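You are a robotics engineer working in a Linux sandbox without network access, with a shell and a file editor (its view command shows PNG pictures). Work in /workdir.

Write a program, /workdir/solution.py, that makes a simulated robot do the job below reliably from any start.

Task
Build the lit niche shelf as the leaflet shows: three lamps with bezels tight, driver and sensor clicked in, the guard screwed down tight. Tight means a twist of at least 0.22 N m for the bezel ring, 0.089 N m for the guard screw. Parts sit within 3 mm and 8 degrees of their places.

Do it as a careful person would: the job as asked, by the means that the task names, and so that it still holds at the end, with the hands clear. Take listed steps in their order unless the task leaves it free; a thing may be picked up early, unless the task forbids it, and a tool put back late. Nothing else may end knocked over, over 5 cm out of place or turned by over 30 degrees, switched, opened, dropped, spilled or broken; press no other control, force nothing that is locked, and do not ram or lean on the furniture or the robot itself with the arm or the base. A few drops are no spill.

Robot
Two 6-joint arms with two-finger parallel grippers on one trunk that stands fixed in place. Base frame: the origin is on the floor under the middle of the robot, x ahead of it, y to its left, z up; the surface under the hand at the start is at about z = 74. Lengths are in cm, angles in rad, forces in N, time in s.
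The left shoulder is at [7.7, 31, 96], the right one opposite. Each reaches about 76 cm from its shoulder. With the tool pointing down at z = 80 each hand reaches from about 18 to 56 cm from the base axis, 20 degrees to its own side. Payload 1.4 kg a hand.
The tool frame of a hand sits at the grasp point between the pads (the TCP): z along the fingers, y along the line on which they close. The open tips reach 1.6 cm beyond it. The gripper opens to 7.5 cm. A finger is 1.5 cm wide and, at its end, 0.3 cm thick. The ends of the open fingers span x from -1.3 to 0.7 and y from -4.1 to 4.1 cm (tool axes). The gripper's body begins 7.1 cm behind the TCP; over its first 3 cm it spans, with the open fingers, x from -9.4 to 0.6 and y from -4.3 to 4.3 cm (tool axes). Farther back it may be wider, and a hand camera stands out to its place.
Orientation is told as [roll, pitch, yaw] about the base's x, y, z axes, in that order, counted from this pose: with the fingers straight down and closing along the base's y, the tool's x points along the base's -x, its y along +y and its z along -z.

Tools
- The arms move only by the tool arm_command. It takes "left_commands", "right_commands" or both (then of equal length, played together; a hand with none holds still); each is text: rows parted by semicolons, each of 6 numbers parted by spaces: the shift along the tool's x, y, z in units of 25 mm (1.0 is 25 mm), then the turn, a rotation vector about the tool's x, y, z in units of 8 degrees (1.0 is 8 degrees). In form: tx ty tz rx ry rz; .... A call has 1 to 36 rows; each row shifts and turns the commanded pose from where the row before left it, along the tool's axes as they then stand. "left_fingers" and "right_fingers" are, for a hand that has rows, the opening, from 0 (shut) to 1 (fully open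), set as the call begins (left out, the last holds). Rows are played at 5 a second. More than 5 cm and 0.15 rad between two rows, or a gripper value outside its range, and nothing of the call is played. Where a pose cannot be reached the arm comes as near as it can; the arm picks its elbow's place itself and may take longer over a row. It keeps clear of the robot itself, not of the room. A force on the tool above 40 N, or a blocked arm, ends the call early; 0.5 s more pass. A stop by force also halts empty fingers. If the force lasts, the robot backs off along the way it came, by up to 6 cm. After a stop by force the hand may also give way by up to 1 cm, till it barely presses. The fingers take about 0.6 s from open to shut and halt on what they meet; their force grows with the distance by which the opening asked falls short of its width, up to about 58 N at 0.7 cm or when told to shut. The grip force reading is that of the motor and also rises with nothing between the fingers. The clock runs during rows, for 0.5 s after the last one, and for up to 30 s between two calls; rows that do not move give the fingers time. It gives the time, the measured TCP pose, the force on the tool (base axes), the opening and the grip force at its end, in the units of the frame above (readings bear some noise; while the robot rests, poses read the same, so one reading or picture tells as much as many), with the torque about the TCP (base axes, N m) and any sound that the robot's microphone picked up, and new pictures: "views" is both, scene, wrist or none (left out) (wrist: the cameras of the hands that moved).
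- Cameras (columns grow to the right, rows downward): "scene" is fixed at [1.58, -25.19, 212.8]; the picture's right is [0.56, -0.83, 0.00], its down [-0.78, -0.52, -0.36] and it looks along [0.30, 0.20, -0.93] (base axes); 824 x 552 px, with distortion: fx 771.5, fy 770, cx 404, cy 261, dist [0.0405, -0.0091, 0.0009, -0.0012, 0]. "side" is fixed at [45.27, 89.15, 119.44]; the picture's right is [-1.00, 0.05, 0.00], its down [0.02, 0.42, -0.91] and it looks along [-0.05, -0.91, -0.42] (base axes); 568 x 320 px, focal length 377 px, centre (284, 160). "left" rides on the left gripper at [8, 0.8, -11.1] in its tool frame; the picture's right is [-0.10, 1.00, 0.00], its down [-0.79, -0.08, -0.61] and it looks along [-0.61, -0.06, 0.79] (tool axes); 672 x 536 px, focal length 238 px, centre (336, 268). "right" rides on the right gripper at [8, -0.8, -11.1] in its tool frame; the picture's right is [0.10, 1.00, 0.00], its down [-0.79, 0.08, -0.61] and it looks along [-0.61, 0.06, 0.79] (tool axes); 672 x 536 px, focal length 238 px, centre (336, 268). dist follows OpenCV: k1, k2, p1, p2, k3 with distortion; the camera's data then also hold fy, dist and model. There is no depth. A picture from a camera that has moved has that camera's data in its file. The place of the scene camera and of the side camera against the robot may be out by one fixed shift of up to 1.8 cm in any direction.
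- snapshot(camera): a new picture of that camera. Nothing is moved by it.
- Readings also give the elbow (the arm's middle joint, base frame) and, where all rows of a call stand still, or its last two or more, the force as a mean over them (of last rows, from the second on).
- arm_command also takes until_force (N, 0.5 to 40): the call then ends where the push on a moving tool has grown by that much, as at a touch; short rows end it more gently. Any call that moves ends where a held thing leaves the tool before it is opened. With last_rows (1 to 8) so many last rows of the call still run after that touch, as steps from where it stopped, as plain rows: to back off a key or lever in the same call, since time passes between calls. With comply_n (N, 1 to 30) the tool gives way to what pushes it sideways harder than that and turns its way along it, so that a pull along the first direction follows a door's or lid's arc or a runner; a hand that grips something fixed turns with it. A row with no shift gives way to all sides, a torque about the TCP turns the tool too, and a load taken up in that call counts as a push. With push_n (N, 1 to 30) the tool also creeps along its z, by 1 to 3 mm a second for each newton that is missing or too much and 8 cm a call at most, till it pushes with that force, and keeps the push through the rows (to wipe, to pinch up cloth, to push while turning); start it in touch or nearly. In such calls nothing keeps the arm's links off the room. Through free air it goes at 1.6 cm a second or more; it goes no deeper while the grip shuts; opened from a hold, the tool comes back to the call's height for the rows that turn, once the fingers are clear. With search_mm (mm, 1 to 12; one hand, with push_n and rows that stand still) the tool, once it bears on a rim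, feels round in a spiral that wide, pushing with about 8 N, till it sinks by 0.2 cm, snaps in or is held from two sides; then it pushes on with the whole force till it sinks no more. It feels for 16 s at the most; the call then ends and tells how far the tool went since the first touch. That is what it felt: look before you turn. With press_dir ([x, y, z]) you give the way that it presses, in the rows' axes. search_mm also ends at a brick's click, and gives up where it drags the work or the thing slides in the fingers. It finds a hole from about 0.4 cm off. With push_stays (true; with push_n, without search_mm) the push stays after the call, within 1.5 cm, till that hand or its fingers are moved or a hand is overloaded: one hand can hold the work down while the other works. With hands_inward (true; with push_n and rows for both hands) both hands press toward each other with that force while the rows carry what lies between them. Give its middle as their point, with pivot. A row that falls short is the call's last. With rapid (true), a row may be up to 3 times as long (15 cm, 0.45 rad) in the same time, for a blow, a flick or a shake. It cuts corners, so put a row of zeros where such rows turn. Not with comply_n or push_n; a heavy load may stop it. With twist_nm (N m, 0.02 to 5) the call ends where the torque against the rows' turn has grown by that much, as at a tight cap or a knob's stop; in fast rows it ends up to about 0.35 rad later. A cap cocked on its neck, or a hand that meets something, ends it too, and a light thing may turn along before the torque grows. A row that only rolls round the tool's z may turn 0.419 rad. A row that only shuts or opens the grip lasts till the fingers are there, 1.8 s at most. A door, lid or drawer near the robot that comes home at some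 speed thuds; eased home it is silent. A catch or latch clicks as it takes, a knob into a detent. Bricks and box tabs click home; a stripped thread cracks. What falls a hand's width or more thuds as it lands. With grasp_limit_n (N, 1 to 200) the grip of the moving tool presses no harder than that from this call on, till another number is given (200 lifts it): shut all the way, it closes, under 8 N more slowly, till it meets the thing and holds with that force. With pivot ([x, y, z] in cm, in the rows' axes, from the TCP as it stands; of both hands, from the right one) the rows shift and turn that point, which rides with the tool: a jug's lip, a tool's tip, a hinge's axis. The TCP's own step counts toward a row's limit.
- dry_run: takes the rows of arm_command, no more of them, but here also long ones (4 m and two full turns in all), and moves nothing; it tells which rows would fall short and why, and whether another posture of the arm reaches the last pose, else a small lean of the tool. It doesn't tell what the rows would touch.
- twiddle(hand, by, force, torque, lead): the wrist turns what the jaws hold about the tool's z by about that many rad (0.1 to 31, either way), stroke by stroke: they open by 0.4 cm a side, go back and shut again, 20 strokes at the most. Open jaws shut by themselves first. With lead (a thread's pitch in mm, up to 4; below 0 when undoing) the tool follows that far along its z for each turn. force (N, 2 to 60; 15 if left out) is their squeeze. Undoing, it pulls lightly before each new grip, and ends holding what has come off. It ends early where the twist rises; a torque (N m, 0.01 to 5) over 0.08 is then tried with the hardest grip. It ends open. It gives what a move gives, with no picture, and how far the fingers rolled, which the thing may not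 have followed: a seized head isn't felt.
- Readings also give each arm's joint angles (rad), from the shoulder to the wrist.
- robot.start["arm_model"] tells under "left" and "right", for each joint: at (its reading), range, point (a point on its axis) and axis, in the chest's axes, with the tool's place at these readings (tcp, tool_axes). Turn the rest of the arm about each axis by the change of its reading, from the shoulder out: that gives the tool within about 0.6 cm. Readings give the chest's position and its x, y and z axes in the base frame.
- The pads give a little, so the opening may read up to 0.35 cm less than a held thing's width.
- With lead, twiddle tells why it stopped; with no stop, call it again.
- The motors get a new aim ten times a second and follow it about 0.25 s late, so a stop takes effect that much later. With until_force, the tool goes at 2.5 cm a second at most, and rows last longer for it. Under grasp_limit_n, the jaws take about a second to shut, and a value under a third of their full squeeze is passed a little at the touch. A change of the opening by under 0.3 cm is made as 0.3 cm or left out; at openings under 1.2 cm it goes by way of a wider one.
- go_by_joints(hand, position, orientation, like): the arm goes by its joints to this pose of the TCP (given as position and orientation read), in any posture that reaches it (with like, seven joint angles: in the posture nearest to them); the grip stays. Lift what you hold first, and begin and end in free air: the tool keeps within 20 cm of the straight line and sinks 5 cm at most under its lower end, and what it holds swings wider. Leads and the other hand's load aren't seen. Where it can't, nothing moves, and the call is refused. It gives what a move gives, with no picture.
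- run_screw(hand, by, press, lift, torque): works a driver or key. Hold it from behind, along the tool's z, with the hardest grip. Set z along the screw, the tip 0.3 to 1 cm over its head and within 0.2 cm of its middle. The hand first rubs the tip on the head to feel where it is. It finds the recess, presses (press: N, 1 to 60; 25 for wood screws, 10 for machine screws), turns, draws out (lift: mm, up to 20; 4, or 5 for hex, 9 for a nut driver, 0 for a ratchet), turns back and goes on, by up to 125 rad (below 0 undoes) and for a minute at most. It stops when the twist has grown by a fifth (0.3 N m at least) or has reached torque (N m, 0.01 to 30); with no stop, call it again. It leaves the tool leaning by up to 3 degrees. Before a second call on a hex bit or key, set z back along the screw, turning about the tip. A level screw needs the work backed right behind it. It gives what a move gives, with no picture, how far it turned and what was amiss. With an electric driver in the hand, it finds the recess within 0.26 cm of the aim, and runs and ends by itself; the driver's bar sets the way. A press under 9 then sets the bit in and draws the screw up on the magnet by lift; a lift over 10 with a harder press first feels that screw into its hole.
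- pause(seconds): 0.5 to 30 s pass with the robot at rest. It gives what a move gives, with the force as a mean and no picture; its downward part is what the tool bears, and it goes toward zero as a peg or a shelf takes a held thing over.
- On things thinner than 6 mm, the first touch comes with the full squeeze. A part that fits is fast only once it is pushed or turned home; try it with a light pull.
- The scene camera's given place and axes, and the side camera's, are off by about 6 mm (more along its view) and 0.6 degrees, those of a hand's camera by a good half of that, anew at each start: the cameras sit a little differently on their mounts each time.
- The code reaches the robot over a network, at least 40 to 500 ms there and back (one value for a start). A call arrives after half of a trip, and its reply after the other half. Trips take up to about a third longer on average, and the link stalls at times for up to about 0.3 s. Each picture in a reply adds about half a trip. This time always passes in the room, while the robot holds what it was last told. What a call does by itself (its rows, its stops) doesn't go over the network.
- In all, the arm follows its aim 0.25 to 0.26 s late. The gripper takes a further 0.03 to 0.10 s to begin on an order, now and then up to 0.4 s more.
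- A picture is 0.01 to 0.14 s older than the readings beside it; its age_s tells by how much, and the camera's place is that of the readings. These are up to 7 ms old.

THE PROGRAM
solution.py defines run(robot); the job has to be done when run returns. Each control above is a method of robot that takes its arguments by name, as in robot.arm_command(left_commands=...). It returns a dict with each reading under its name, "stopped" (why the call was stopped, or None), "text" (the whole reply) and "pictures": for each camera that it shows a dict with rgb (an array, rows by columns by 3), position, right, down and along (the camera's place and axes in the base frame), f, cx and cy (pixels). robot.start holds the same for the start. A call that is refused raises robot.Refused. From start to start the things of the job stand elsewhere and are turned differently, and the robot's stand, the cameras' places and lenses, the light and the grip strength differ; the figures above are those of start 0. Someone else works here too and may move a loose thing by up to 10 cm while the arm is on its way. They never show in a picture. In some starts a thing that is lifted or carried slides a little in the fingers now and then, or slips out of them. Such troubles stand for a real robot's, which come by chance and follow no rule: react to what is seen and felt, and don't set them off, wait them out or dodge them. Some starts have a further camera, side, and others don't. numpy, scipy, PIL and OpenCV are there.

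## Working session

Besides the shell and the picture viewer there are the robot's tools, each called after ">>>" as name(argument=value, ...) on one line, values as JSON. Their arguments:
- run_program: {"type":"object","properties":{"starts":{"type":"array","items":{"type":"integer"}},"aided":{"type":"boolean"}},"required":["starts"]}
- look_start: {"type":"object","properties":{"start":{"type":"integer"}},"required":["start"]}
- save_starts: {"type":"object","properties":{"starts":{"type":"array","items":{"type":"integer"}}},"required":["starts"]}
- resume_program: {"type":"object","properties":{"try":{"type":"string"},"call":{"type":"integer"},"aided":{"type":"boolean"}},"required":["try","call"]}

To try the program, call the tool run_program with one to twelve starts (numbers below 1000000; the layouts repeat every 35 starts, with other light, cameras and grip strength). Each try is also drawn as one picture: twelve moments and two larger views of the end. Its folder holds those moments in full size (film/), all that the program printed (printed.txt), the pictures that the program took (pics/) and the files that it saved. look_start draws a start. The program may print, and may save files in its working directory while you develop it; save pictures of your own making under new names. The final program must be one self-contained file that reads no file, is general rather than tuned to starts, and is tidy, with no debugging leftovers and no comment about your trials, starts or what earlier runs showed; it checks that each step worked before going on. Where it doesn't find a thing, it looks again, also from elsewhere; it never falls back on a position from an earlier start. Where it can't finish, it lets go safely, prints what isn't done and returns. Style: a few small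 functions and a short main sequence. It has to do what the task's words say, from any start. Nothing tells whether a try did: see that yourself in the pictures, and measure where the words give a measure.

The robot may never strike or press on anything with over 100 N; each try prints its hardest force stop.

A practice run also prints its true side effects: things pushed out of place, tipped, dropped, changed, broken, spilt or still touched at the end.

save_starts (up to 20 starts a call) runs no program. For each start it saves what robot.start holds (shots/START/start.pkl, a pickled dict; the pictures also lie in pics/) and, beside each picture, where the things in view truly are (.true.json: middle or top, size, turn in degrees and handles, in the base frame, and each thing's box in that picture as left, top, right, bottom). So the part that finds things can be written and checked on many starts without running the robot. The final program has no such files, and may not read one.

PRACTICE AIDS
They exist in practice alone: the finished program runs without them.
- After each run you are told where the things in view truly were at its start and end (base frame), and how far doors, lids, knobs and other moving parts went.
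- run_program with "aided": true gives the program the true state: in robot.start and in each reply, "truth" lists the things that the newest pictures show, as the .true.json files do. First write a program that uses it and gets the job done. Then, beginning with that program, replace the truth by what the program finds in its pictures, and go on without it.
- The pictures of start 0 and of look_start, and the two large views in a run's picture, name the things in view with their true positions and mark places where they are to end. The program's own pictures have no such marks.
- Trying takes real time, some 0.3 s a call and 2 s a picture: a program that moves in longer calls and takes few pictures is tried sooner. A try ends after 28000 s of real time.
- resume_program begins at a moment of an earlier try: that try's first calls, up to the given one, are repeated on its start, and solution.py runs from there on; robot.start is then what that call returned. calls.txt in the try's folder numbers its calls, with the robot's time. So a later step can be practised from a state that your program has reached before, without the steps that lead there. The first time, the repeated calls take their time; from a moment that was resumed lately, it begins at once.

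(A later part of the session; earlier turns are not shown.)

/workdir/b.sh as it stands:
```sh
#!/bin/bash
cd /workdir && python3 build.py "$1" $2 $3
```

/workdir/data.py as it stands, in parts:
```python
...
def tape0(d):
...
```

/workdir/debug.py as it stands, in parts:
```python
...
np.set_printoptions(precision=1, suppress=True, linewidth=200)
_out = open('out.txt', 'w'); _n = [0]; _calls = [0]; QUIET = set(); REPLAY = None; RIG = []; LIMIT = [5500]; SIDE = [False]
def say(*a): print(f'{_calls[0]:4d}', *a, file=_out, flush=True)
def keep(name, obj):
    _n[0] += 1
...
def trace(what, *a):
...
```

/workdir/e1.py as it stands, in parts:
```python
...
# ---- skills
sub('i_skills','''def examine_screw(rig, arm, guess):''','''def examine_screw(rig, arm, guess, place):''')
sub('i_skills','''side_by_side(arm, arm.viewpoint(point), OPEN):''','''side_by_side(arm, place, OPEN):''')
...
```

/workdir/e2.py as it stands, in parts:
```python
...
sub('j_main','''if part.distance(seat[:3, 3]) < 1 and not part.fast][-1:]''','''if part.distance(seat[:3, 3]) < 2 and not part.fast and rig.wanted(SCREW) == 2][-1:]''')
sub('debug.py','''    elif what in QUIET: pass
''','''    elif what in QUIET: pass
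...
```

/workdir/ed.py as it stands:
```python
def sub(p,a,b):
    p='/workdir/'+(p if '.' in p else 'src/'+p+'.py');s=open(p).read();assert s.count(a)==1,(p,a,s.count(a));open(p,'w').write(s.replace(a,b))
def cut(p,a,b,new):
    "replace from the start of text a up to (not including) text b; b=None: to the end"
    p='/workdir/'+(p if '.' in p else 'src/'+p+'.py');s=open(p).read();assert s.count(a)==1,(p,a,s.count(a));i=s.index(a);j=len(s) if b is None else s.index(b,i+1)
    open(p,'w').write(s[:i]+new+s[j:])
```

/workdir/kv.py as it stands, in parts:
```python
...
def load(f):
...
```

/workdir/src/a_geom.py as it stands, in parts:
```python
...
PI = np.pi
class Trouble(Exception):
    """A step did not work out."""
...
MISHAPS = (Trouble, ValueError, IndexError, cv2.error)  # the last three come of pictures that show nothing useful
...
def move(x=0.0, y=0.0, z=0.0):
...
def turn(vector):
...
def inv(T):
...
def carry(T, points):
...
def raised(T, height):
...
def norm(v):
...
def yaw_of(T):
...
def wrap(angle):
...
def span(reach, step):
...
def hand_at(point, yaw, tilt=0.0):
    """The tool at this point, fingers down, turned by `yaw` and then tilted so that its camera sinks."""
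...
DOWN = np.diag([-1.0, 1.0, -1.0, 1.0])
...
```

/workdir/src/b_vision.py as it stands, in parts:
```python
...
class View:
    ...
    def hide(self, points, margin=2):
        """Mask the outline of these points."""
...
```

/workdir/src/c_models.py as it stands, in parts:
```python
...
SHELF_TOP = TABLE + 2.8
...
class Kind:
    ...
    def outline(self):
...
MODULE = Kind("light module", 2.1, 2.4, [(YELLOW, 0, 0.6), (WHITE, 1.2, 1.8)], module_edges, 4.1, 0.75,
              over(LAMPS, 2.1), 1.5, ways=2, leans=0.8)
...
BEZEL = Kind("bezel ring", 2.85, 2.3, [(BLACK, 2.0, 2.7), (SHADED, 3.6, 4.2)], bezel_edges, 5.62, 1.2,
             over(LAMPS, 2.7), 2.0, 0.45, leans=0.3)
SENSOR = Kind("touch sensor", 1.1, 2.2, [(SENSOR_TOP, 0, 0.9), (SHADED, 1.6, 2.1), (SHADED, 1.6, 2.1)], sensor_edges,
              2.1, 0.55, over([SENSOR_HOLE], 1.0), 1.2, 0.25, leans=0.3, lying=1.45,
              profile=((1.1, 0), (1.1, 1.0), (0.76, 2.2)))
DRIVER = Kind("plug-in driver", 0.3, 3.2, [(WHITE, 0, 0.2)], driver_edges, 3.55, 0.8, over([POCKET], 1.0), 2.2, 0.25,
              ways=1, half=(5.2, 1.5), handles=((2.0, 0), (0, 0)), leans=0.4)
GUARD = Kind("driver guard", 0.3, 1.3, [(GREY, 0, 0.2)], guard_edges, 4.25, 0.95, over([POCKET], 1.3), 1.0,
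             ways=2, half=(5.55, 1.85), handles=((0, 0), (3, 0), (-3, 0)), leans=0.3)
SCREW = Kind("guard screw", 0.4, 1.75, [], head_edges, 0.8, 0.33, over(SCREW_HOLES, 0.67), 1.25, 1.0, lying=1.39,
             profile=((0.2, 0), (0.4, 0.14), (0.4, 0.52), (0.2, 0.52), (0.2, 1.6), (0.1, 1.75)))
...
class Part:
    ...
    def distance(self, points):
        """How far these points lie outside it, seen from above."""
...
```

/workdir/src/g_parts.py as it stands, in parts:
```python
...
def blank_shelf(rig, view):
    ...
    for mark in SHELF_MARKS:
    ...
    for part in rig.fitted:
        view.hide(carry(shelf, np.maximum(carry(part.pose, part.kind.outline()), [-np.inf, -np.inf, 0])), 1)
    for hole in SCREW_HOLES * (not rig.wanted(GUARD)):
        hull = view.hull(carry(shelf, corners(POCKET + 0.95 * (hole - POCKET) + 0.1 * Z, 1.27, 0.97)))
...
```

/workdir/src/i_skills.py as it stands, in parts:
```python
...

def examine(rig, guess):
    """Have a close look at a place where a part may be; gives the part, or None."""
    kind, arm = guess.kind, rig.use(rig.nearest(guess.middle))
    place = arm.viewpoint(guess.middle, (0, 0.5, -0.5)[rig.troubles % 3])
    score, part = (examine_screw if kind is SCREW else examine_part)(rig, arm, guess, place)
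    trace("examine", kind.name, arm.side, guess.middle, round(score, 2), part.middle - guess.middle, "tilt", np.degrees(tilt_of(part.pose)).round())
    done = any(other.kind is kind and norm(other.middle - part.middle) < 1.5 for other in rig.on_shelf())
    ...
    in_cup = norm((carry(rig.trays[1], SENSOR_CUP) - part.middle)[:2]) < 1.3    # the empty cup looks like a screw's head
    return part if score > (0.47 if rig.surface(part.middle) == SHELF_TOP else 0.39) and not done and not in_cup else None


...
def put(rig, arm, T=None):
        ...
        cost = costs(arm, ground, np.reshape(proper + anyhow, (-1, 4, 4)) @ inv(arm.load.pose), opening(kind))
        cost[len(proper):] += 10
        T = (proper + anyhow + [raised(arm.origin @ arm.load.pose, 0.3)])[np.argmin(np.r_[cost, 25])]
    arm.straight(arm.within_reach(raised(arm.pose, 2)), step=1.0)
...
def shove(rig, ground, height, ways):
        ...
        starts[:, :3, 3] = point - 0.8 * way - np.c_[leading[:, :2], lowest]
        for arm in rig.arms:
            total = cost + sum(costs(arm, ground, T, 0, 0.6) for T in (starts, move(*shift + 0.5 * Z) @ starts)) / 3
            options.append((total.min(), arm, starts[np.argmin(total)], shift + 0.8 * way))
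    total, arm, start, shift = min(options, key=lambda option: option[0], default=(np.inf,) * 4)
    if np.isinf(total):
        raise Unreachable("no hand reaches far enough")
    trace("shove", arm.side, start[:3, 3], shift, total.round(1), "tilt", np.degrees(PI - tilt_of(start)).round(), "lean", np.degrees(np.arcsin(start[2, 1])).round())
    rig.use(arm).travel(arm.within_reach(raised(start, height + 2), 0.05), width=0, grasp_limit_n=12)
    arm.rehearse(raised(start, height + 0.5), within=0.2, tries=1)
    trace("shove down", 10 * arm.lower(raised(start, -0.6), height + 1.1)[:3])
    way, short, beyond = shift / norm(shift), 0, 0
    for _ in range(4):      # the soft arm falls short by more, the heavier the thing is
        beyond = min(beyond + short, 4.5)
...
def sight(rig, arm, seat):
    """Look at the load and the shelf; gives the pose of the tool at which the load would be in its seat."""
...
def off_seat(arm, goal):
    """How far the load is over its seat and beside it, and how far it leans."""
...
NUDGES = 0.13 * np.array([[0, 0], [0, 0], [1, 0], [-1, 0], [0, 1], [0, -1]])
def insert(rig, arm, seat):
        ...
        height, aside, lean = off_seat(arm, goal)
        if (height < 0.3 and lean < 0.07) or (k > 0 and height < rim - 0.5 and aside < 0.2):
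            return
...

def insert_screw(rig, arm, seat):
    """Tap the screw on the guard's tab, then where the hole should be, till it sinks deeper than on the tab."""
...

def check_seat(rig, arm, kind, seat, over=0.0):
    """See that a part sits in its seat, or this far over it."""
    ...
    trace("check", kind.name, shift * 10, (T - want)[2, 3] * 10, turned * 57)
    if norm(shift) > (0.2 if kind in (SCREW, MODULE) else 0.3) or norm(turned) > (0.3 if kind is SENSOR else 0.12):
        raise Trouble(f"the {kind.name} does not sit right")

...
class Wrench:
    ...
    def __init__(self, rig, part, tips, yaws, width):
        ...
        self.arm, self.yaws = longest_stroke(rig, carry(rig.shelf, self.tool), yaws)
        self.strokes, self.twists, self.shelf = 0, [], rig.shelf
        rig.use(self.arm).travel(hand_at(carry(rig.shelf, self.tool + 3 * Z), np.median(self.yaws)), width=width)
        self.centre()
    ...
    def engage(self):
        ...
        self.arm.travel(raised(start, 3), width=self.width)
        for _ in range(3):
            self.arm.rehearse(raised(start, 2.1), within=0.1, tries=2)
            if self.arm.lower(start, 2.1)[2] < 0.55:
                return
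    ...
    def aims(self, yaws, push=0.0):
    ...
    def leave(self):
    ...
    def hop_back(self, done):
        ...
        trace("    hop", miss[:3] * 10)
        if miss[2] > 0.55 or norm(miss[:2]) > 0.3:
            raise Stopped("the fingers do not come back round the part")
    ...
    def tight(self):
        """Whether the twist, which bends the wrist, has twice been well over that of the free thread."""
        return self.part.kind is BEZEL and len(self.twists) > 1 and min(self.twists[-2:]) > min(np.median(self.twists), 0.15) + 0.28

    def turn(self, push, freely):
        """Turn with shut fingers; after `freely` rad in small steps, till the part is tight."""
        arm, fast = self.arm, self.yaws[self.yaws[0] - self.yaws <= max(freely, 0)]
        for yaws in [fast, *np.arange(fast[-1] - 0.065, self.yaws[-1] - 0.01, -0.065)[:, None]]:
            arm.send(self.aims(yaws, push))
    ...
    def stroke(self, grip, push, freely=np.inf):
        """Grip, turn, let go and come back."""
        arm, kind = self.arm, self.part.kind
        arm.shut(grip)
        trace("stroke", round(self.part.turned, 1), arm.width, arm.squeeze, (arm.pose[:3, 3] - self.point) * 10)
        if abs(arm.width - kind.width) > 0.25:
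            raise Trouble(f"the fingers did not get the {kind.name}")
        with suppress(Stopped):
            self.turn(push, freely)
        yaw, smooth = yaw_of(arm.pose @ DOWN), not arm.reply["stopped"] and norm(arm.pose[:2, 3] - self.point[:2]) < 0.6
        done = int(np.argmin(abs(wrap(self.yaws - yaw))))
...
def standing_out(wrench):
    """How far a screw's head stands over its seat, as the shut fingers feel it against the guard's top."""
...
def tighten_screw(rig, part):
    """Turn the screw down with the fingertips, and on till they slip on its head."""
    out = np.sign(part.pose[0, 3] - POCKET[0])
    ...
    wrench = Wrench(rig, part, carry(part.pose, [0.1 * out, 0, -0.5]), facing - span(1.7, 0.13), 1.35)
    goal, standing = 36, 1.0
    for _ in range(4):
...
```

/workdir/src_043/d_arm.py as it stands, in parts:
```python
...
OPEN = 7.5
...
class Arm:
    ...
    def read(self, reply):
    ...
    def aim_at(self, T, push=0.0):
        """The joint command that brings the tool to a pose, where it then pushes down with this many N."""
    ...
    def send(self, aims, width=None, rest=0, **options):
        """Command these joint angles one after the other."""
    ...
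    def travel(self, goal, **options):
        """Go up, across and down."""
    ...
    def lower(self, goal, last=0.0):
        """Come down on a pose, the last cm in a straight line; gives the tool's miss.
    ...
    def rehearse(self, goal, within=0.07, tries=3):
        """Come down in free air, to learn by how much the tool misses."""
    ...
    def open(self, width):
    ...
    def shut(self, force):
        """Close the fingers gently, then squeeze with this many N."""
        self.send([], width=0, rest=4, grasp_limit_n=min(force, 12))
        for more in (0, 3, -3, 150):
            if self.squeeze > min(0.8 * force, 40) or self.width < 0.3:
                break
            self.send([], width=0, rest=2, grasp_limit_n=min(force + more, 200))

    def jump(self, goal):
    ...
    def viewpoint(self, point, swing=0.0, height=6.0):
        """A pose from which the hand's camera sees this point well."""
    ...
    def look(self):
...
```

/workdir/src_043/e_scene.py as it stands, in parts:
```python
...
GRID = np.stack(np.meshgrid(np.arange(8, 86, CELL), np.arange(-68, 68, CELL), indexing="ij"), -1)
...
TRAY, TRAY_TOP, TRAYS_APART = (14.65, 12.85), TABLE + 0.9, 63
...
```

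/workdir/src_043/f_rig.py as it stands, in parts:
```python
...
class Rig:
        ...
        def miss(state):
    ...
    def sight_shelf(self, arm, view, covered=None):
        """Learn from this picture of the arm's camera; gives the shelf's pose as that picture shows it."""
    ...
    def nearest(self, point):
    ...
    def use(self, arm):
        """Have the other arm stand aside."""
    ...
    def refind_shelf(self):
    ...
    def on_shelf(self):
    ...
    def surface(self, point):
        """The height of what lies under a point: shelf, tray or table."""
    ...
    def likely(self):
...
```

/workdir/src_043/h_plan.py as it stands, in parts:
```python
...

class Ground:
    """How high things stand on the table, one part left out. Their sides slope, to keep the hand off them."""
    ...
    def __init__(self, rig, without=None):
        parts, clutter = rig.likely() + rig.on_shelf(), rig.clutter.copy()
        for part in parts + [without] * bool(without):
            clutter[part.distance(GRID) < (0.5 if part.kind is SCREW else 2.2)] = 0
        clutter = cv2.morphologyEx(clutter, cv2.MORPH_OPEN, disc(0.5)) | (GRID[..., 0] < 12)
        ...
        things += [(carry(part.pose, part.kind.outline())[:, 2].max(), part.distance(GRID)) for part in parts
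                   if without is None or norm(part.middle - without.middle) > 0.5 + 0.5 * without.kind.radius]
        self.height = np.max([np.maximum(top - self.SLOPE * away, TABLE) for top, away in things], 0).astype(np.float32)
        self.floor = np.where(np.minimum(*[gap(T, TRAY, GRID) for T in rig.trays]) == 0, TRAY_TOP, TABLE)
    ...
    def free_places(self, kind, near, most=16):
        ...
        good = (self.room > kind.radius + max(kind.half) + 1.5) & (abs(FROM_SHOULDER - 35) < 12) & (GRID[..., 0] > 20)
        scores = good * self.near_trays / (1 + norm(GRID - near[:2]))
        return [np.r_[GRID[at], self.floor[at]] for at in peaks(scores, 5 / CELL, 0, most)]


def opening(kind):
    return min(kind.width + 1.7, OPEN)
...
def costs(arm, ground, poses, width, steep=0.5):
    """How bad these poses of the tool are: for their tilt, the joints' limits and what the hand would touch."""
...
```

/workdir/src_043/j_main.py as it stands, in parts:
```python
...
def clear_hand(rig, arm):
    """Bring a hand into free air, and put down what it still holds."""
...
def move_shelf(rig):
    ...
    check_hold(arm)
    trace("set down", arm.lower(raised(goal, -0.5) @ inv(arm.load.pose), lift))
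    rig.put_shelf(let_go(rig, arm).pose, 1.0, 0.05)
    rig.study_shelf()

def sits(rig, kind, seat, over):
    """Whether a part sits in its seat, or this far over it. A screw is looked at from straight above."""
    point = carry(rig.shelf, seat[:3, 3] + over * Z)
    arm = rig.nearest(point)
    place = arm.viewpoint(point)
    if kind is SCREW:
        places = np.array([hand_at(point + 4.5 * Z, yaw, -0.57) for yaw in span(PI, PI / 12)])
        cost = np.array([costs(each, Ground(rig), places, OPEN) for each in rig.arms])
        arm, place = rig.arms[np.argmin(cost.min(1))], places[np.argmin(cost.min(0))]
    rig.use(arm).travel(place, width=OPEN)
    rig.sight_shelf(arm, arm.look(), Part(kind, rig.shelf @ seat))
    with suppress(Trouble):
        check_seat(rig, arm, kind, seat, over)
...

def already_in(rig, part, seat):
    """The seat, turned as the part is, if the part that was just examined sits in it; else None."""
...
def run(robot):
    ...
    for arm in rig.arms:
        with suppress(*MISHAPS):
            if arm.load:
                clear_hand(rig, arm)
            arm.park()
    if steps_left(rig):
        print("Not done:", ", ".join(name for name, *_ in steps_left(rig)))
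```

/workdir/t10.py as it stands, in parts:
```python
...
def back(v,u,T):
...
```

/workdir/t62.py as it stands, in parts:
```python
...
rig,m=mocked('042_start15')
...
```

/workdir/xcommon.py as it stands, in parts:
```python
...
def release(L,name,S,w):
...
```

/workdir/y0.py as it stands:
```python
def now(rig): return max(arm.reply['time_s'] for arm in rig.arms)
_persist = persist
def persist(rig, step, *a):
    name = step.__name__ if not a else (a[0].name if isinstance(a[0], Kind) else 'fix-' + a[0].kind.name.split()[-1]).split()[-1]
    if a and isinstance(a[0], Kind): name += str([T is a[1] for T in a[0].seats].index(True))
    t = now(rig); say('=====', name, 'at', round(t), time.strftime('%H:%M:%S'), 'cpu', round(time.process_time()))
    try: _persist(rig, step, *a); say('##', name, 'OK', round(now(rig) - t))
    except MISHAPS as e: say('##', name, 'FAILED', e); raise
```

```bash
cd /workdir && grep "TWIST" runs/043_start*/out.txt | sed 's/runs.043_start//; s/out.txt//; s/  */ /g' | cut -c1-110 | paste - - | head -40
```

```text
0/: 467 TWIST run 0.04 free grip 45.2 0.78 turned 0.94 tq 0.0 0.05 lag -5 8	0/: 473 TWIST run 0.07 free grip 43.3 0.78 turned 0.95 tq -0.03 0.06 lag -3 3
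0/: 479 TWIST run 0.1 free grip 43.4 0.78 turned 0.95 tq 0.0 0.07 lag -3 5	0/: 635 TWIST tight 0.07 STOP grip 58.0 0.75 turned 0.01 tq 0.0 -0.07 lag 7 0
0/: 641 TWIST tight 0.1 STOP grip 44.5 0.75 turned 0.15 tq 0.0 -0.02 lag 7 0	0/: 647 TWIST tight 0.13 STOP grip 48.2 0.75 turned 0.20 tq 0.0 0.03 lag -2 0
0/: 653 TWIST tight 0.17 STOP grip 58.3 0.75 turned 0.24 tq -0.05 0.03 lag -4 0	0/: 659 TWIST tight 0.22 free grip 46.9 0.78 turned 0.93 tq 0.04 0.11 lag -3 19
0/: 668 TWIST tight 0.13 free grip 27.2 0.78 turned 0.94 tq 0.0 0.01 lag 2 16	0/: 677 TWIST tight 0.17 free grip 12.5 0.81 turned 0.95 tq 0.0 0.1 lag 1 12
13/: 411 TWIST run 0.04 STOP grip 43.6 0.78 turned 0.22 tq 0.0 0.01 lag -7 0	13/: 422 TWIST run 0.07 STOP grip 43.4 0.79 turned 0.66 tq -0.02 -0.02 lag -2 0
13/: 428 TWIST run 0.1 free grip 46.3 0.78 turned 0.95 tq 0.03 0.04 lag 1 10	13/: 587 TWIST tight 0.07 STOP grip 43.6 0.78 turned 0.05 tq -0.01 -0.03 lag 5 0
13/: 598 TWIST tight 0.1 STOP grip 43.4 0.77 turned 0.64 tq -0.02 0.03 lag 3 0	13/: 604 TWIST tight 0.13 free grip 43.3 0.77 turned 0.94 tq -0.01 0.05 lag 2 22
13/: 610 TWIST tight 0.17 free grip 47.0 0.77 turned 0.94 tq 0.01 0.06 lag 4 17	13/: 616 TWIST tight 0.22 free grip 43.4 0.77 turned 0.93 tq -0.02 0.08 lag 3 26
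13/: 624 TWIST tight 0.13 free grip 48.6 0.77 turned 0.93 tq 0.03 0.12 lag 2 24	13/: 632 TWIST tight 0.17 free grip 48.8 0.77 turned 0.94 tq 0.04 0.08 lag 8 26
19/: 715 TWIST run 0.04 STOP grip 41.9 0.79 turned 0.36 tq 0.02 0.0 lag 3 0	19/: 721 TWIST run 0.07 STOP grip 42.8 0.8 turned 0.73 tq 0.0 0.0 lag 0 0
19/: 727 TWIST run 0.1 free grip 42.6 0.79 turned 0.94 tq -0.01 0.06 lag -2 17	19/: 853 TWIST tight 0.07 STOP grip 43.3 0.75 turned 0.01 tq 0.03 -0.04 lag 5 0
19/: 867 TWIST tight 0.1 free grip 42.9 0.74 turned 0.94 tq 0.01 0.11 lag -1 18	19/: 873 TWIST tight 0.13 STOP grip 44.4 0.75 turned 0.88 tq -0.03 0.04 lag -1 0
19/: 879 TWIST tight 0.17 free grip 43.1 0.74 turned 0.93 tq -0.02 0.13 lag -3 25	19/: 885 TWIST tight 0.22 free grip 44.2 0.74 turned 0.93 tq 0.01 0.13 lag 1 32
19/: 894 TWIST tight 0.13 free grip 16.8 0.8 turned 0.94 tq -0.02 0.07 lag 4 17	19/: 903 TWIST tight 0.17 free grip 20.6 0.79 turned 0.95 tq -0.02 0.13 lag 7 17
20/: 476 TWIST run 0.04 STOP grip 44.3 0.8 turned 0.32 tq 0.01 -0.03 lag 2 0	20/: 490 TWIST run 0.07 STOP grip 42.3 0.8 turned 0.43 tq 0.0 0.03 lag -0 0
20/: 496 TWIST run 0.1 STOP grip 44.7 0.8 turned 0.68 tq 0.02 -0.09 lag 0 0	20/: 680 TWIST tight 0.07 STOP grip 60.1 0.76 turned 0.03 tq -0.01 -0.08 lag -5 0
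20/: 691 TWIST tight 0.1 STOP grip 46.1 0.76 turned 0.38 tq 0.02 0.05 lag 13 0	20/: 697 TWIST tight 0.13 STOP grip 47.5 0.8 turned 0.43 tq 0.02 -0.01 lag 1 0
20/: 703 TWIST tight 0.17 free grip 47.9 0.72 turned 0.93 tq -0.03 0.11 lag -3 18	20/: 709 TWIST tight 0.22 free grip 60.2 0.72 turned 0.94 tq 0.0 0.18 lag 2 15
20/: 714 TWIST tight 0.13 STOP grip 46.6 0.72 turned 0.28 tq -0.02 0.01 lag 2 0	20/: 722 TWIST tight 0.17 free grip 50.1 0.76 turned 0.94 tq 0.01 0.09 lag 3 17
34/: 752 TWIST run 0.04 STOP grip 43.5 0.77 turned 0.56 tq 0.0 0.02 lag 5 0	34/: 758 TWIST run 0.07 STOP grip 43.0 0.8 turned 0.78 tq -0.01 0.01 lag 1 0
34/: 769 TWIST run 0.1 free grip 43.4 0.77 turned 0.95 tq 0.0 0.0 lag -1 9	7/: 505 TWIST run 0.04 STOP grip 41.7 0.8 turned 0.64 tq -0.01 0.01 lag -1 0
7/: 511 TWIST run 0.07 free grip 41.8 0.78 turned 0.94 tq 0.03 0.05 lag 5 15	7/: 517 TWIST run 0.1 free grip 42.2 0.78 turned 0.94 tq 0.01 0.09 lag 4 20
7/: 659 TWIST tight 0.07 STOP grip 42.2 0.78 turned 0.02 tq -0.01 -0.04 lag -5 0	7/: 665 TWIST tight 0.1 STOP grip 43.8 0.74 turned 0.01 tq 0.02 0.02 lag -0 0
7/: 671 TWIST tight 0.13 STOP grip 41.9 0.78 turned 0.84 tq -0.03 -0.02 lag -5 0	7/: 677 TWIST tight 0.17 free grip 42.5 0.74 turned 0.94 tq 0.04 0.07 lag 0 17
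7/: 683 TWIST tight 0.22 free grip 51.9 0.78 turned 0.93 tq -0.01 0.09 lag 2 24	7/: 692 TWIST tight 0.13 free grip 12.6 0.8 turned 0.95 tq 0.0 0.05 lag 1 12
7/: 701 TWIST tight 0.17 free grip 9.6 0.84 turned 0.95 tq -0.04 0.02 lag 1 9	
```

```bash
cd /workdir && python3 - <<'E'
from data import *
import collections
for run,a,b in (('043_start7',684,701),('043_start0',630,635),('043_start0',660,668),('043_start13',617,624)):
    t=tape0('runs/'+run)
    for i in range(a,b+1):
        n,args,r=t[i]; s='left' if 'left_commands' in args else 'right'
        print(run[4:],i,args.get(s+'_fingers'),args.get('grasp_limit_n'),len(args.get(s+'_commands','').split(';')),'t',r['time_s'],'w',r[s+'_width'],'F',r[s+'_grasp_force'])
# how the second step of shut ends, over all screws
c=collections.defaultdict(list)
for run in glob.glob('runs/043_start*'):
    t=tape0(run)
    for i in range(2,len(t)):
        n,args,r=t[i]; s='left' if 'left_commands' in args else 'right'
        if args.get('grasp_limit_n',0)>12 and .6<r[s+'_width']<1.2: c[t[i-1][1].get('grasp_limit_n'),args['grasp_limit_n']].append(r[s+'_grasp_force'])
for k,v in c.items(): print(k,len(v),np.percentile(v,[0,10,25,50,75,100]))
E
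```

```text
start7 684 0.18000000000000002 None 2 t 1769.7 w 1.37 F 0.0
start7 685 None None 11 t 1772.5 w 1.37 F 0.0
start7 686 None None 19 t 1777.0 w 1.37 F 0.0
start7 687 0.0 12 4 t 1778.7 w 0.78 F 12.8
start7 688 0.0 56 2 t 1779.8 w 0.78 F 12.7
start7 689 0.0 59 2 t 1780.8 w 0.78 F 13.2
start7 690 0.0 53 2 t 1781.9 w 0.78 F 13.4
start7 691 0.0 200 2 t 1782.9 w 0.78 F 12.6
start7 692 None None 24 t 1790.9 w 0.8 F 13.4
start7 693 0.18000000000000002 None 2 t 1791.9 w 1.39 F 0.0
start7 694 None None 11 t 1794.8 w 1.39 F 0.0
start7 695 None None 19 t 1799.3 w 1.39 F 0.0
start7 696 0.0 12 4 t 1801.2 w 0.84 F 9.1
start7 697 0.0 56 2 t 1802.2 w 0.84 F 9.3
start7 698 0.0 59 2 t 1803.3 w 0.84 F 9.7
start7 699 0.0 53 2 t 1804.3 w 0.84 F 9.2
start7 700 0.0 200 2 t 1805.4 w 0.84 F 9.6
start7 701 None None 24 t 1812.9 w 0.84 F 9.3
start0 630 None None 11 t 1729.1 w 1.35 F 0.1
start0 631 None None 11 t 1732.3 w 1.35 F 0.1
start0 632 None None 19 t 1737.0 w 1.35 F 0.2
start0 633 0.0 12 4 t 1739.4 w 0.81 F 14.6
start0 634 0.0 45 2 t 1740.6 w 0.75 F 58.0
start0 635 None None 24 t 1741.8 w 0.75 F 58.7
start0 660 0.18000000000000002 None 2 t 1805.3 w 1.38 F 0.1
start0 661 None None 11 t 1808.3 w 1.38 F 0.0
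start0 662 None None 19 t 1813.0 w 1.38 F 0.3
start0 663 0.0 12 4 t 1815.0 w 0.78 F 27.7
start0 664 0.0 56 2 t 1816.2 w 0.78 F 27.9
start0 665 0.0 59 2 t 1817.3 w 0.78 F 27.6
start0 666 0.0 53 2 t 1818.5 w 0.78 F 27.5
start0 667 0.0 200 2 t 1819.7 w 0.78 F 27.2
start0 668 None None 24 t 1828.9 w 0.78 F 28.3
start13 617 0.18000000000000002 None 2 t 1753.1 w 1.38 F 0.0
start13 618 None None 11 t 1756.3 w 1.38 F 0.0
start13 619 None None 19 t 1761.0 w 1.38 F 0.0
start13 620 0.0 12 4 t 1763.2 w 0.82 F 15.5
start13 621 0.0 56 2 t 1764.6 w 0.82 F 15.7
start13 622 0.0 59 2 t 1766.0 w 0.82 F 15.5
start13 623 0.0 53 2 t 1767.3 w 0.78 F 48.6
start13 624 None None 24 t 1776.4 w 0.77 F 49.8
(12, 45) 327 [18.7  41.76 42.2  43.6  45.2  60.2 ]
(12, 56) 9 [ 9.3  12.02 12.9  17.2  27.9  37.  ]
(56, 59) 9 [ 9.7 12.1 13.2 17.5 27.6 36.7]
(59, 53) 9 [ 9.2 12.  13.4 20.5 48.6 50.1]
(53, 200) 6 [ 9.6   11.05  12.525 14.7   19.65  27.2  ]
(45, 48) 3 [18.9  21.32 24.95 31.   32.25 33.5 ]
(48, 42) 3 [39.3  39.4  39.55 39.8  40.65 41.5 ]
```

```bash
cd /workdir && python3 - <<'E'
from ed import *
# masks: parts that are not home yet stand higher
sub('g_parts','''        view.hide(carry(shelf, np.maximum(carry(part.pose, part.kind.outline()), [-np.inf, -np.inf, 0])), 1)
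''','''        outline = carry(raised(part.pose, 0 if part.fast else part.kind.short), part.kind.outline())
        view.hide(carry(shelf, np.maximum(outline, [-np.inf, -np.inf, 0])), 1)
''')
# vantage
sub('i_skills','''def examine(rig, guess):
    """Have a close look at a place where a part may be; gives the part, or None."""
    kind, arm = guess.kind, rig.use(rig.nearest(guess.middle))
    place = arm.viewpoint(guess.middle, (0, 0.5, -0.5)[rig.troubles % 3])
    score, part = (examine_screw if kind is SCREW else examine_part)(rig, arm, guess, place)
''','''def vantage(rig, kind, point, swing=0.0):
    """An arm and a pose from which its camera sees a point well; for a screw on the shelf, from straight above."""
    if kind is SCREW and rig.surface(point) == SHELF_TOP:
        places, ground = np.array([hand_at([*point[:2], SHELF_TOP + 6.2], yaw, -0.57) for yaw in span(PI, PI / 12)]), Ground(rig)
        cost = np.array([costs(arm, ground, places, OPEN) for arm in rig.arms])
        if np.isfinite(cost.min()):
            return rig.use(rig.arms[np.argmin(cost.min(1))]), places[np.argmin(cost.min(0))]
    arm = rig.use(rig.nearest(point))
    return arm, arm.viewpoint(point, swing)


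def examine(rig, guess):
    """Have a close look at a place where a part may be; gives the part, or None."""
    kind = guess.kind
    arm, place = vantage(rig, kind, guess.middle, (0, 0.5, -0.5)[rig.troubles % 3])
    score, part = (examine_screw if kind is SCREW else examine_part)(rig, arm, guess, place)
''')
sub('i_skills','''    return part if score > (0.47 if rig.surface(part.middle) == SHELF_TOP else 0.39) and not done and not in_cup else None
''','''    on_other = any(other.kind is not SCREW and other.distance(part.middle) < 0.2 for other in rig.likely())
    return part if score > 0.39 and not (done or in_cup or on_other) else None
''')
cut('j_main','def sits(','def already_in','''def sits(rig, kind, seat, over):
    """Whether a part sits in its seat, or this far over it."""
    arm, place = vantage(rig, kind, carry(rig.shelf, seat[:3, 3] + over * Z))
    arm.travel(place, width=OPEN)
    rig.sight_shelf(arm, arm.look(), Part(kind, rig.shelf @ seat))
    with suppress(Trouble):
        check_seat(rig, arm, kind, seat, over)
        return True
    return False


''')
# insertion
sub('i_skills','(k > 0 and height < rim - 0.5 and aside < 0.2)','(k > 0 and height < min(rim - 0.5, 0.6) and aside < 0.2)')
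cut('i_skills','def insert_screw','def check_seat','''def straighten_screw(rig, arm, seat, aim, goal):
    """Bring the head of a screw over its tip, which is in the hole."""
    for _ in range(3):
        if off_seat(arm, goal)[1] < 0.11:
            return
        aim = move(*1.3 * (goal - arm.pose)[:2, 3]) @ aim
        arm.send([arm.aim_at(aim, 1.5)], rest=2)
        goal = sight(rig, arm, seat)


def insert_screw(rig, arm, seat):
    """Tap the screw on the guard's tab, then where the hole should be, till it sinks deeper than on the tab."""
    goal, on_tab = sight(rig, arm, seat), []
    ways = np.c_[np.cross(goal[:3, 1], Z), goal[:3, 1]] * [[1], [1], [0]]
    for nudge in np.array([[0, 0.45], *NUDGES, [0, -0.45], [0, 0], [0.26, 0], [-0.26, 0]]):
        arm.rehearse(raised(move(*ways @ nudge) @ goal, 0.9), tries=2)
        aim = raised(move(*ways @ nudge) @ sight(rig, arm, seat), -0.5)
        arm.lower(aim, 1.4)
        goal = sight(rig, arm, seat)
        height, aside, _ = off_seat(arm, goal)
        if abs(nudge[1]) > 0.4:
            on_tab.append(height)
        elif height < min(max(on_tab) - 0.13, 0.5) and aside < 0.35:
            return straighten_screw(rig, arm, seat, aim, goal)
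    raise Trouble("the guard screw does not go in")


''')
sub('i_skills','''    if norm(shift) > (0.2 if kind in (SCREW, MODULE) else 0.3) or norm(turned) > (0.3 if kind is SENSOR else 0.12):
''','''    most_turn = {SENSOR: 0.3, DRIVER: 0.06, GUARD: 0.06}.get(kind, 0.12)
    if norm(shift) > (0.2 if kind in (SCREW, MODULE) else 0.3) or norm(turned) > most_turn:
''')
# side effects out of traces
sub('i_skills','''    trace("shove down", 10 * arm.lower(raised(start, -0.6), height + 1.1)[:3])
''','''    arm.lower(raised(start, -0.6), height + 1.1)
    trace("shove down", 10 * (arm.pose - raised(start, -0.6))[:3, 3])
''')
sub('j_main','''    trace("set down", arm.lower(raised(goal, -0.5) @ inv(arm.load.pose), lift))
''','''    arm.lower(raised(goal, -0.5) @ inv(arm.load.pose), lift)
''')
sub('j_main','''        try:
            for arm in rig.arms:
                if not arm.parked:
                    clear_hand(rig, arm)
            return rig.refind_shelf()
        except MISHAPS as trouble:
            trace("TROUBLE in recovery", trouble)
''','''        with suppress(*MISHAPS):
            for arm in rig.arms:
                if not arm.parked:
                    clear_hand(rig, arm)
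            return rig.refind_shelf()
        trace("TROUBLE in recovery", Trouble(LAST[0]))
''')
# ground
sub('h_plan','''        parts, clutter = rig.likely() + rig.on_shelf(), rig.clutter.copy()
        for part in parts + [without] * bool(without):
''','''        loose = [part for part in rig.likely() if rig.surface(part.middle) < SHELF_TOP]
        parts, clutter = loose + rig.on_shelf(), rig.clutter.copy()
        for part in parts + [without] * bool(without):
''')
sub('h_plan','''                   if without is None or norm(part.middle - without.middle) > 0.5 + 0.5 * without.kind.radius]
''','''                   if without is None or not same(part, without, part in loose)]
''')
sub('h_plan','''class Ground:''','''def same(part, other, roughly):
    """Whether these two are one thing. What the scene camera shows is known only roughly."""
    if roughly and part.kind is other.kind and other.distance(part.middle) == 0:
        return True
    return norm(part.middle - other.middle) < 0.5 + 0.5 * other.kind.radius


class Ground:''')
sub('h_plan','''        scores = good * self.near_trays / (1 + norm(GRID - near[:2]))
''','''        scores = good * self.near_trays / (1 + norm(GRID - near[:2])) / (1 + pin_costs(kind, self.floor))
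''')
sub('h_plan','''def opening(kind):''','''def pin_costs(kind, heights):
    """A module's pins may stick in the table's top, so it is rather put down on a tray."""
    return 8 * (kind is MODULE) * (np.asarray(heights) < TRAY_TOP - 0.4)


def opening(kind):''')
sub('h_plan','''        for _ in range(3):
            later''','''        put += pin_costs(kind, [T[2, 3] - kind.height for T in stages[1:]])[:, None]
        for _ in range(3):
            later''')
sub('i_skills','''        cost[len(proper):] += 10
''','''        cost += pin_costs(kind, [T[2, 3] - kind.height for T in proper + anyhow])
        cost[len(proper):] += 10
''')
# screws: grip and twist
sub('d_arm','''        for more in (0, 3, -3, 150):
            if self.squeeze > min(0.8 * force, 40) or self.width < 0.3:
                break
            self.send([], width=0, rest=2, grasp_limit_n=min(force + more, 200))
''','''        for more in (0, 3, -3):
            if self.squeeze > 0.8 * force or self.width < 0.3:
                break
            self.send([], width=0, rest=2, grasp_limit_n=force + more)

    def clench(self, width):
        """Close the fingers gently on a thing of this width, then squeeze as hard as they can."""
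        self.send([], width=width - 0.25, rest=3, grasp_limit_n=200)
        self.send([], width=0, rest=3)
''')
sub('i_skills','''        self.strokes, self.twists, self.shelf = 0, [], rig.shelf
''','''        self.strokes, self.twists, self.resisted, self.shelf = 0, [], 0, rig.shelf
        self.slack = 0.3 if part.kind is SCREW else 0.55    # how high the fingers may stay and still be round it
''')
sub('i_skills','if self.arm.lower(start, 2.1)[2] < 0.55:','if self.arm.lower(start, 2.1)[2] < self.slack:')
sub('i_skills','if miss[2] > 0.55 or norm(miss[:2]) > 0.3:','if miss[2] > self.slack or norm(miss[:2]) > 0.3:')
sub('i_skills','''        """Whether the twist, which bends the wrist, has twice been well over that of the free thread."""
        return self.part.kind is BEZEL and len(self.twists) > 1 and min(self.twists[-2:]) > min(np.median(self.twists), 0.15) + 0.28
''','''        """Whether a ring's twist, which bends the wrist, has twice been well over that of the free thread."""
        return self.part.kind is BEZEL and len(self.twists) > 1 and min(self.twists[-2:]) > min(np.median(self.twists), 0.15) + 0.28

    def probe(self, push):
        """Begin the turn in small steps, to feel whether a screw at once resists with the twist that it should."""
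        try:
            self.arm.send(self.aims(self.yaws[0] - 0.04 * np.arange(1, 9), push), twist_nm=0.09)
        except Stopped as stop:
            self.resisted += "torque" in str(stop)
        trace("     probe", self.resisted, self.arm.squeeze, self.arm.width, round(wrap(self.yaws[0] - yaw_of(self.arm.pose @ DOWN)), 2))
''')
sub('i_skills','''        arm, fast = self.arm, self.yaws[self.yaws[0] - self.yaws <= max(freely, 0)]
        for yaws in [fast,''','''        arm, fast = self.arm, self.yaws[self.yaws[0] - self.yaws <= max(freely, 0)]
        for yaws in [fast[skip:],''')
sub('i_skills','def turn(self, push, freely):','def turn(self, push, freely, skip):')
sub('i_skills','''        """Grip, turn, let go and come back."""
        arm, kind = self.arm, self.part.kind
        arm.shut(grip)
''','''        """Grip, turn, let go and come back. With no grip given, it is the hardest one and the twist is tried."""
        arm, kind = self.arm, self.part.kind
        if grip:
            arm.shut(grip)
        else:
            arm.clench(kind.width)
''')
sub('i_skills','''        with suppress(Stopped):
            self.turn(push, freely)
''','''        if not grip:
            self.probe(push)
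        with suppress(Stopped):
            self.turn(push, freely, 0 if grip else 3)
''')
cut('i_skills','    goal, standing = 36, 1.0',None,'''    goal = 33
    for _ in range(4):
        while part.turned < goal:
            wrench.stroke(45, 2)
        standing = standing_out(wrench)
        goal = part.turned + 36 * max(standing, 0) + 1
        for _ in range(7 * (abs(standing) < 0.25)):
            wrench.stroke(None, 4)
            if wrench.resisted > 1:
                return wrench.leave()
    raise Trouble("the guard screw does not get tight")
''')
sub('i_skills','"""Turn the screw down with the fingertips, and on till they slip on its head."""','"""Turn the screw down with the fingertips, and on in the hardest grip till it is tight and they slip on its head."""')
sub('debug.py',"RIG = [];","RIG = []; LAST = [0];")
sub('debug.py','''def keep(name''','''class suppress(suppress):
    def __exit__(self, kind, error, tb):
        if kind: LAST[0] = error if isinstance(error, Trouble) else ''.join(traceback.format_exception(error))
        return super().__exit__(kind, error, tb)
def keep(name''')
sub('debug.py',"LIMIT = [5500]","LIMIT = [6500]")
E
grep -n "trace(" src/*.py | grep -v '^[^:]*:[0-9]*: *trace(' ; cat mock.py | head -60; cat t62.py
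```

```text
from data import *
class Mock:
    """ideal arms without contacts; pictures are stale"""
    Refused=KeyError
    def __init__(self,played,rig):
        self.start=played.start;self.r=dict(rig.arms[0].reply);self.t=0
        self.cmd={a.side:forward(a.aim,a.sign) for a in rig.arms};self.w={s:7.5 for s in SIDES};self.thing=0;self.rows=0
    def reply(self):
        r=dict(self.r,stopped=None,text='',pictures=self.start['pictures'],time_s=self.t)
        for s,T in self.cmd.items():
            r[s+'_position']=T[:3,3];r[s+'_orientation']=Rotation.from_matrix((T@DOWN)[:3,:3]).as_euler('xyz');r[s+'_width']=max(self.w[s],self.thing);r[s+'_grasp_force']=50
        return r
    def arm_command(self,**a):
        assert 1<=a.get('grasp_limit_n',1)<=200
        for s in SIDES:
            if s+'_commands' in a:
                rows=a[s+'_commands'].split(';');assert len(rows)<=36 and rows[0]
                for row in rows:
                    v=np.array(row.split(),float)*np.repeat([2.5,np.radians(8)],3);assert norm(v[:3])<5 and norm(v[3:])<.15
                    self.cmd[s]=self.cmd[s]@pose_of(v);self.t+=.2
                self.t+=.7
                if s+'_fingers' in a: self.w[s]=7.5*a[s+'_fingers']
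        return self.reply()
    def go_by_joints(self,hand,position,orientation):
        M=move(*position);M[:3,:3]=Rotation.from_euler('xyz',orientation).as_matrix();self.cmd[hand]=M@DOWN;self.t+=1;return self.reply()
    def snapshot(self,camera): return self.reply()
def mocked(run='040_start5'):
    r=Played(run);rig=Rig(r);rig.calibrate();m=Mock(r,rig);rig.robot=m
    for a in rig.arms: a.robot=m
    rig.survey();rig.sight_shelf=lambda *a:rig.shelf
    return rig,m
from mock import *
import time
rig,m=mocked('042_start15')
rig.put_shelf(move(36,0,0)@turn(PI/2*Z),1,1)
np.set_printoptions(precision=1)
def show(*names): 
    for l in LOG:
        if l[0] in names: print(*l)
    LOG.clear()
print([(p.kind.name[-6:],p.middle[:2].round().tolist()) for p in rig.loose if p.kind is MODULE])
for kind,p in ((DIFFUSER,[78,35,74]),(SCREW,[78,-25,74]),(SCREW,[74,-30,74]),(SCREW,[71,-30,74]),(SCREW,[68,-30,74]),(SCREW,[50,-50,74])):
    part=Part(kind,kind.resting(kind.on_side(5)[1] if kind.lying else move(),np.array(p,float)));t=time.time()
    print('--',kind.name,p)
    try: a,g,s,r=plan(rig,part,rig.shelf@kind.seats[0])
    except Trouble as e: a=None
    try: rake(rig,part)
    except Trouble as e: print(e)
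    if a and kind is SCREW:
        part.sightings=[(part.middle+[-10,0,8],0)]
        try: a.travel(raised(part.pose@g,3));touch_down(a,part,g)
        except Trouble as e: print(e)
    show('plan','shove');print(round(time.time()-t,1))
rake(rig,Part(SCREW,SCREW.resting(move(),np.array([50,-50,74.]))),True);show('shove','shove end')
for p in ([0,-13.25],):
    part=Part(SCREW,SCREW.resting(SCREW.on_side(4)[0],carry(rig.trays[1],[*p,-.9])));print(open_corner(rig,part));show('shove')
m.thing=.8;t=m.t;tighten_screw(rig,Part(SCREW,SCREW.seats[0]));print(m.t-t);show('standing')
print(sits(rig,SCREW,SCREW.seats[0],1),sits(rig,SCREW,SCREW.seats[1],1),sits(rig,BEZEL,BEZEL.seats[1],.4),[s[0] for s in steps_left(rig)][-6:])
```

```bash
cd /workdir && cat > release.py <<'E'
# release.py [out]: the sources without trace statements
import ast,glob,sys
src=''.join(open(f).read() for f in sorted(glob.glob('/workdir/src/[a-x]_*.py')))
lines=src.split('\n'); drop=set()
for node in ast.walk(ast.parse(src)):
    if isinstance(node,ast.Expr) and isinstance(node.value,ast.Call) and getattr(node.value.func,'id','')=='trace':
        drop|=set(range(node.lineno-1,node.end_lineno))
out='\n'.join(l for i,l in enumerate(lines) if i not in drop)
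assert 'trace' not in out
tree=ast.parse(out)
# names that are set but never read
for fn in [n for n in ast.walk(tree) if isinstance(n,ast.FunctionDef)]:
    names=[n for n in ast.walk(fn) if isinstance(n,ast.Name)]
    unused={n.id for n in names if isinstance(n.ctx,ast.Store)}-{n.id for n in names if isinstance(n.ctx,ast.Load)}-{'_'}
    unused|={a.arg for a in fn.args.args}-{n.id for n in names}-{'self','eye'}
    if unused: print('unused in',fn.name,unused)
import re
for name in set(re.findall(r'^ *(?:def|class) (\w+)|^([A-Z_]+) =',out,re.M)):
    name=name[0] or name[1]
    if len(re.findall(r'\b'+name+r'\b',out))<2 and name!='run' and name[:2]!='__': print('never used:',name)
open(sys.argv[1] if len(sys.argv)>1 else '/workdir/solution.py','w').write(out); print(len(out.split('\n')),'lines; longest',max(map(len,out.split('\n'))))
E
python3 release.py /tmp/rel.py; sed -i 's/print(m.t-t);show/print(m.t-t);show/; s/^m.thing=.8;t=m.t;tighten_screw(rig,Part(SCREW,SCREW.seats\[0\]));/m.thing=.8;t=m.t\nwith suppress(Trouble): tighten_screw(rig,Part(SCREW,SCREW.seats[0]))\n/' t62.py; timeout 500 python3 t62.py 2>&1 | tail -22 | cut -c1-200
cat > solution.py <<'E'
import time
def run(robot):
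    t = time.strftime('%H:%M:%S')
    for _ in range(30): robot.pause(seconds=1)
    print(t, time.strftime('%H:%M:%S'))
E
```

```text
unused in spots {'score'}
2306 lines; longest 145
shove right [ 72.4 -30.6  75.4] [-6.7  0.9  0. ] -10.4 tilt 46.0 lean 0.0
1.5
-- guard screw [68, -30, 74]
the fingers met something beside the guard screw
plan guard screw [ 68.3 -29.2  74.5] tilt 80.0 right direct inf best 16.1 take 5.2 hand tilt 42.0 (array([ 39.8, -34.8,  75.4]), np.float64(80.0))
shove right [ 69.5 -30.6  75.4] [-4.8  0.6  0. ] -6.7 tilt 46.0 lean 0.0
1.5
-- guard screw [50, -50, 74]
the fingers met something beside the guard screw
plan guard screw [ 50.3 -49.2  74.5] tilt 80.0 right direct 4.5 best 4.5 take 2.6 hand tilt 44.0 None
shove right [ 48.3 -51.4  75.5] [2.2 1.7 0. ] -3.6 tilt 0.0 lean 0.0
0.9
shove right [ 48.4 -51.5  77. ] [2.6 2.  0. ] -3.1 tilt 0.0 lean 0.0
shove end 0 [-0.6 -1.1 -6. ] [-0.1, 0.0, 0.1]
True
shove right [ 49.4 -45.8  75.6] [0.  3.4 0. ] 1.2 tilt 0.0 lean 0.0
1162.2000000001408
standing -4.98704803575265 -4.999986126506002
standing -4.987430140411817 -4.999996654944283
standing -4.9873681917206625 -4.999881811231148
standing -4.987282166348308 -4.999725346749244
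False False False ['fastening a plug-in driver', 'seating a driver guard', 'seating a guard screw', 'seating a guard screw', 'fastening a guard screw', 'fastening a guard screw']
```

>>> run_program(starts=[0], aided=true)

```text
start 0: the program ran to its end; ended at 53 s after 30 calls; force stops 0; side effects: none; picture: runs/044_start0/film.png
truly, at the start (base frame, cm): niche shelf middle [49.8, -0.9, 75.4], turned -8.0 degrees; lamp housing middle [37.5, 40.0, 76.2], turned -90.0 degrees; light module middle [47.8, 38.8, 76.2], turned 115.0 degrees; diffuser middle [61.2, 41.1, 75.3], turned -63.0 degrees; lamp housing middle [37.5, 31.0, 76.2], turned -90.0 degrees; light module middle [48.3, 15.4, 75.2], turned 24.0 degrees; diffuser middle [59.3, 31.1, 75.5], turned 105.0 degrees; lamp housing middle [37.5, 22.0, 76.2], turned -90.0 degrees; light module middle [47.2, 22.0, 76.2], turned -90.0 degrees; diffuser middle [60.9, 17.5, 75.1], turned -72.0 degrees; driver guard middle [51.6, -27.6, 75.5], turned -93.0 degrees; bezel ring middle [37.7, -22.4, 76.0], turned 82.0 degrees; bezel ring middle [36.3, -30.0, 76.0], turned -93.0 degrees; bezel ring middle [32.5, -43.3, 75.7], turned -165.0 degrees; plug-in driver middle [44.6, -25.2, 76.6], turned -93.0 degrees; touch sensor middle [50.3, -47.8, 75.1], turned 146.0 degrees
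truly, at the end (base frame, cm): niche shelf middle [49.8, -0.9, 75.4], turned -8.0 degrees; lamp housing middle [37.5, 40.0, 76.2], turned -90.0 degrees; light module middle [47.8, 38.8, 76.2], turned 115.0 degrees; diffuser middle [61.2, 41.1, 75.3], turned -63.0 degrees; lamp housing middle [37.5, 31.0, 76.2], turned -90.0 degrees; light module middle [48.3, 15.4, 75.2], turned 24.0 degrees; diffuser middle [59.3, 31.1, 75.5], turned 105.0 degrees; lamp housing middle [37.5, 22.0, 76.2], turned -90.0 degrees; light module middle [47.2, 22.0, 76.2], turned -90.0 degrees; diffuser middle [60.9, 17.5, 75.1], turned -72.0 degrees; driver guard middle [51.6, -27.6, 75.5], turned -93.0 degrees; bezel ring middle [37.7, -22.4, 76.0], turned 82.0 degrees; bezel ring middle [36.3, -30.0, 76.0], turned -93.0 degrees; bezel ring middle [32.5, -43.3, 75.7], turned -165.0 degrees; plug-in driver middle [44.6, -25.2, 76.6], turned -93.0 degrees; touch sensor middle [50.3, -47.8, 75.1], turned 146.0 degrees
09:42:30 09:42:57
```

>>> run_program(starts=[1], aided=true)

```text
start 1: the program ran to its end; ended at 56 s after 30 calls; force stops 0; side effects: none; picture: runs/045_start1/film.png
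truly, at the start (base frame, cm): niche shelf middle [36.1, 4.7, 75.4], turned -86.0 degrees; lamp housing middle [21.6, 46.4, 76.3], turned -97.0 degrees; light module middle [37.2, 45.0, 76.2], turned -90.0 degrees; diffuser middle [51.9, 46.2, 75.2], turned -177.0 degrees; lamp housing middle [42.6, 26.8, 76.2], turned 95.0 degrees; light module middle [53.2, 36.5, 75.2], turned -42.0 degrees; diffuser middle [45.2, 36.0, 75.5], turned -90.0 degrees; lamp housing middle [27.5, 27.0, 76.2], turned -90.0 degrees; light module middle [34.8, 26.6, 76.1], turned -15.0 degrees; diffuser middle [62.3, 27.9, 74.6], turned 95.0 degrees; driver guard middle [41.1, -22.8, 75.5], turned -90.0 degrees; bezel ring middle [26.0, -17.0, 76.0], turned -90.0 degrees; bezel ring middle [50.6, -10.4, 75.6], turned 85.0 degrees; bezel ring middle [21.5, -39.2, 75.7], turned 128.0 degrees; plug-in driver middle [34.0, -20.8, 76.6], turned -90.0 degrees; touch sensor middle [24.3, -25.0, 76.0], turned -169.0 degrees
truly, at the end (base frame, cm): niche shelf middle [36.1, 4.7, 75.4], turned -86.0 degrees; lamp housing middle [21.6, 46.4, 76.3], turned -97.0 degrees; light module middle [37.2, 45.0, 76.2], turned -90.0 degrees; diffuser middle [51.9, 46.2, 75.2], turned -177.0 degrees; lamp housing middle [42.6, 26.8, 76.2], turned 95.0 degrees; light module middle [53.2, 36.5, 75.2], turned -42.0 degrees; diffuser middle [45.2, 36.0, 75.5], turned -90.0 degrees; lamp housing middle [27.5, 27.0, 76.2], turned -90.0 degrees; light module middle [34.8, 26.6, 76.1], turned -15.0 degrees; diffuser middle [62.3, 27.9, 74.6], turned 95.0 degrees; driver guard middle [41.1, -22.8, 75.5], turned -90.0 degrees; bezel ring middle [26.0, -17.0, 76.0], turned -90.0 degrees; bezel ring middle [50.6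, -10.4, 75.6], turned 85.0 degrees; bezel ring middle [21.5, -39.2, 75.7], turned 128.0 degrees; plug-in driver middle [34.0, -20.8, 76.6], turned -90.0 degrees; touch sensor middle [24.3, -25.0, 76.0], turned -169.0 degrees
09:43:20 09:43:47
```

```bash
cd /workdir && echo "" > y7.py && ./b.sh y0.py && cp solution.py runs/sol_046.py && rm -rf src_046 && cp -r src src_046
```

```text
(no output)
```

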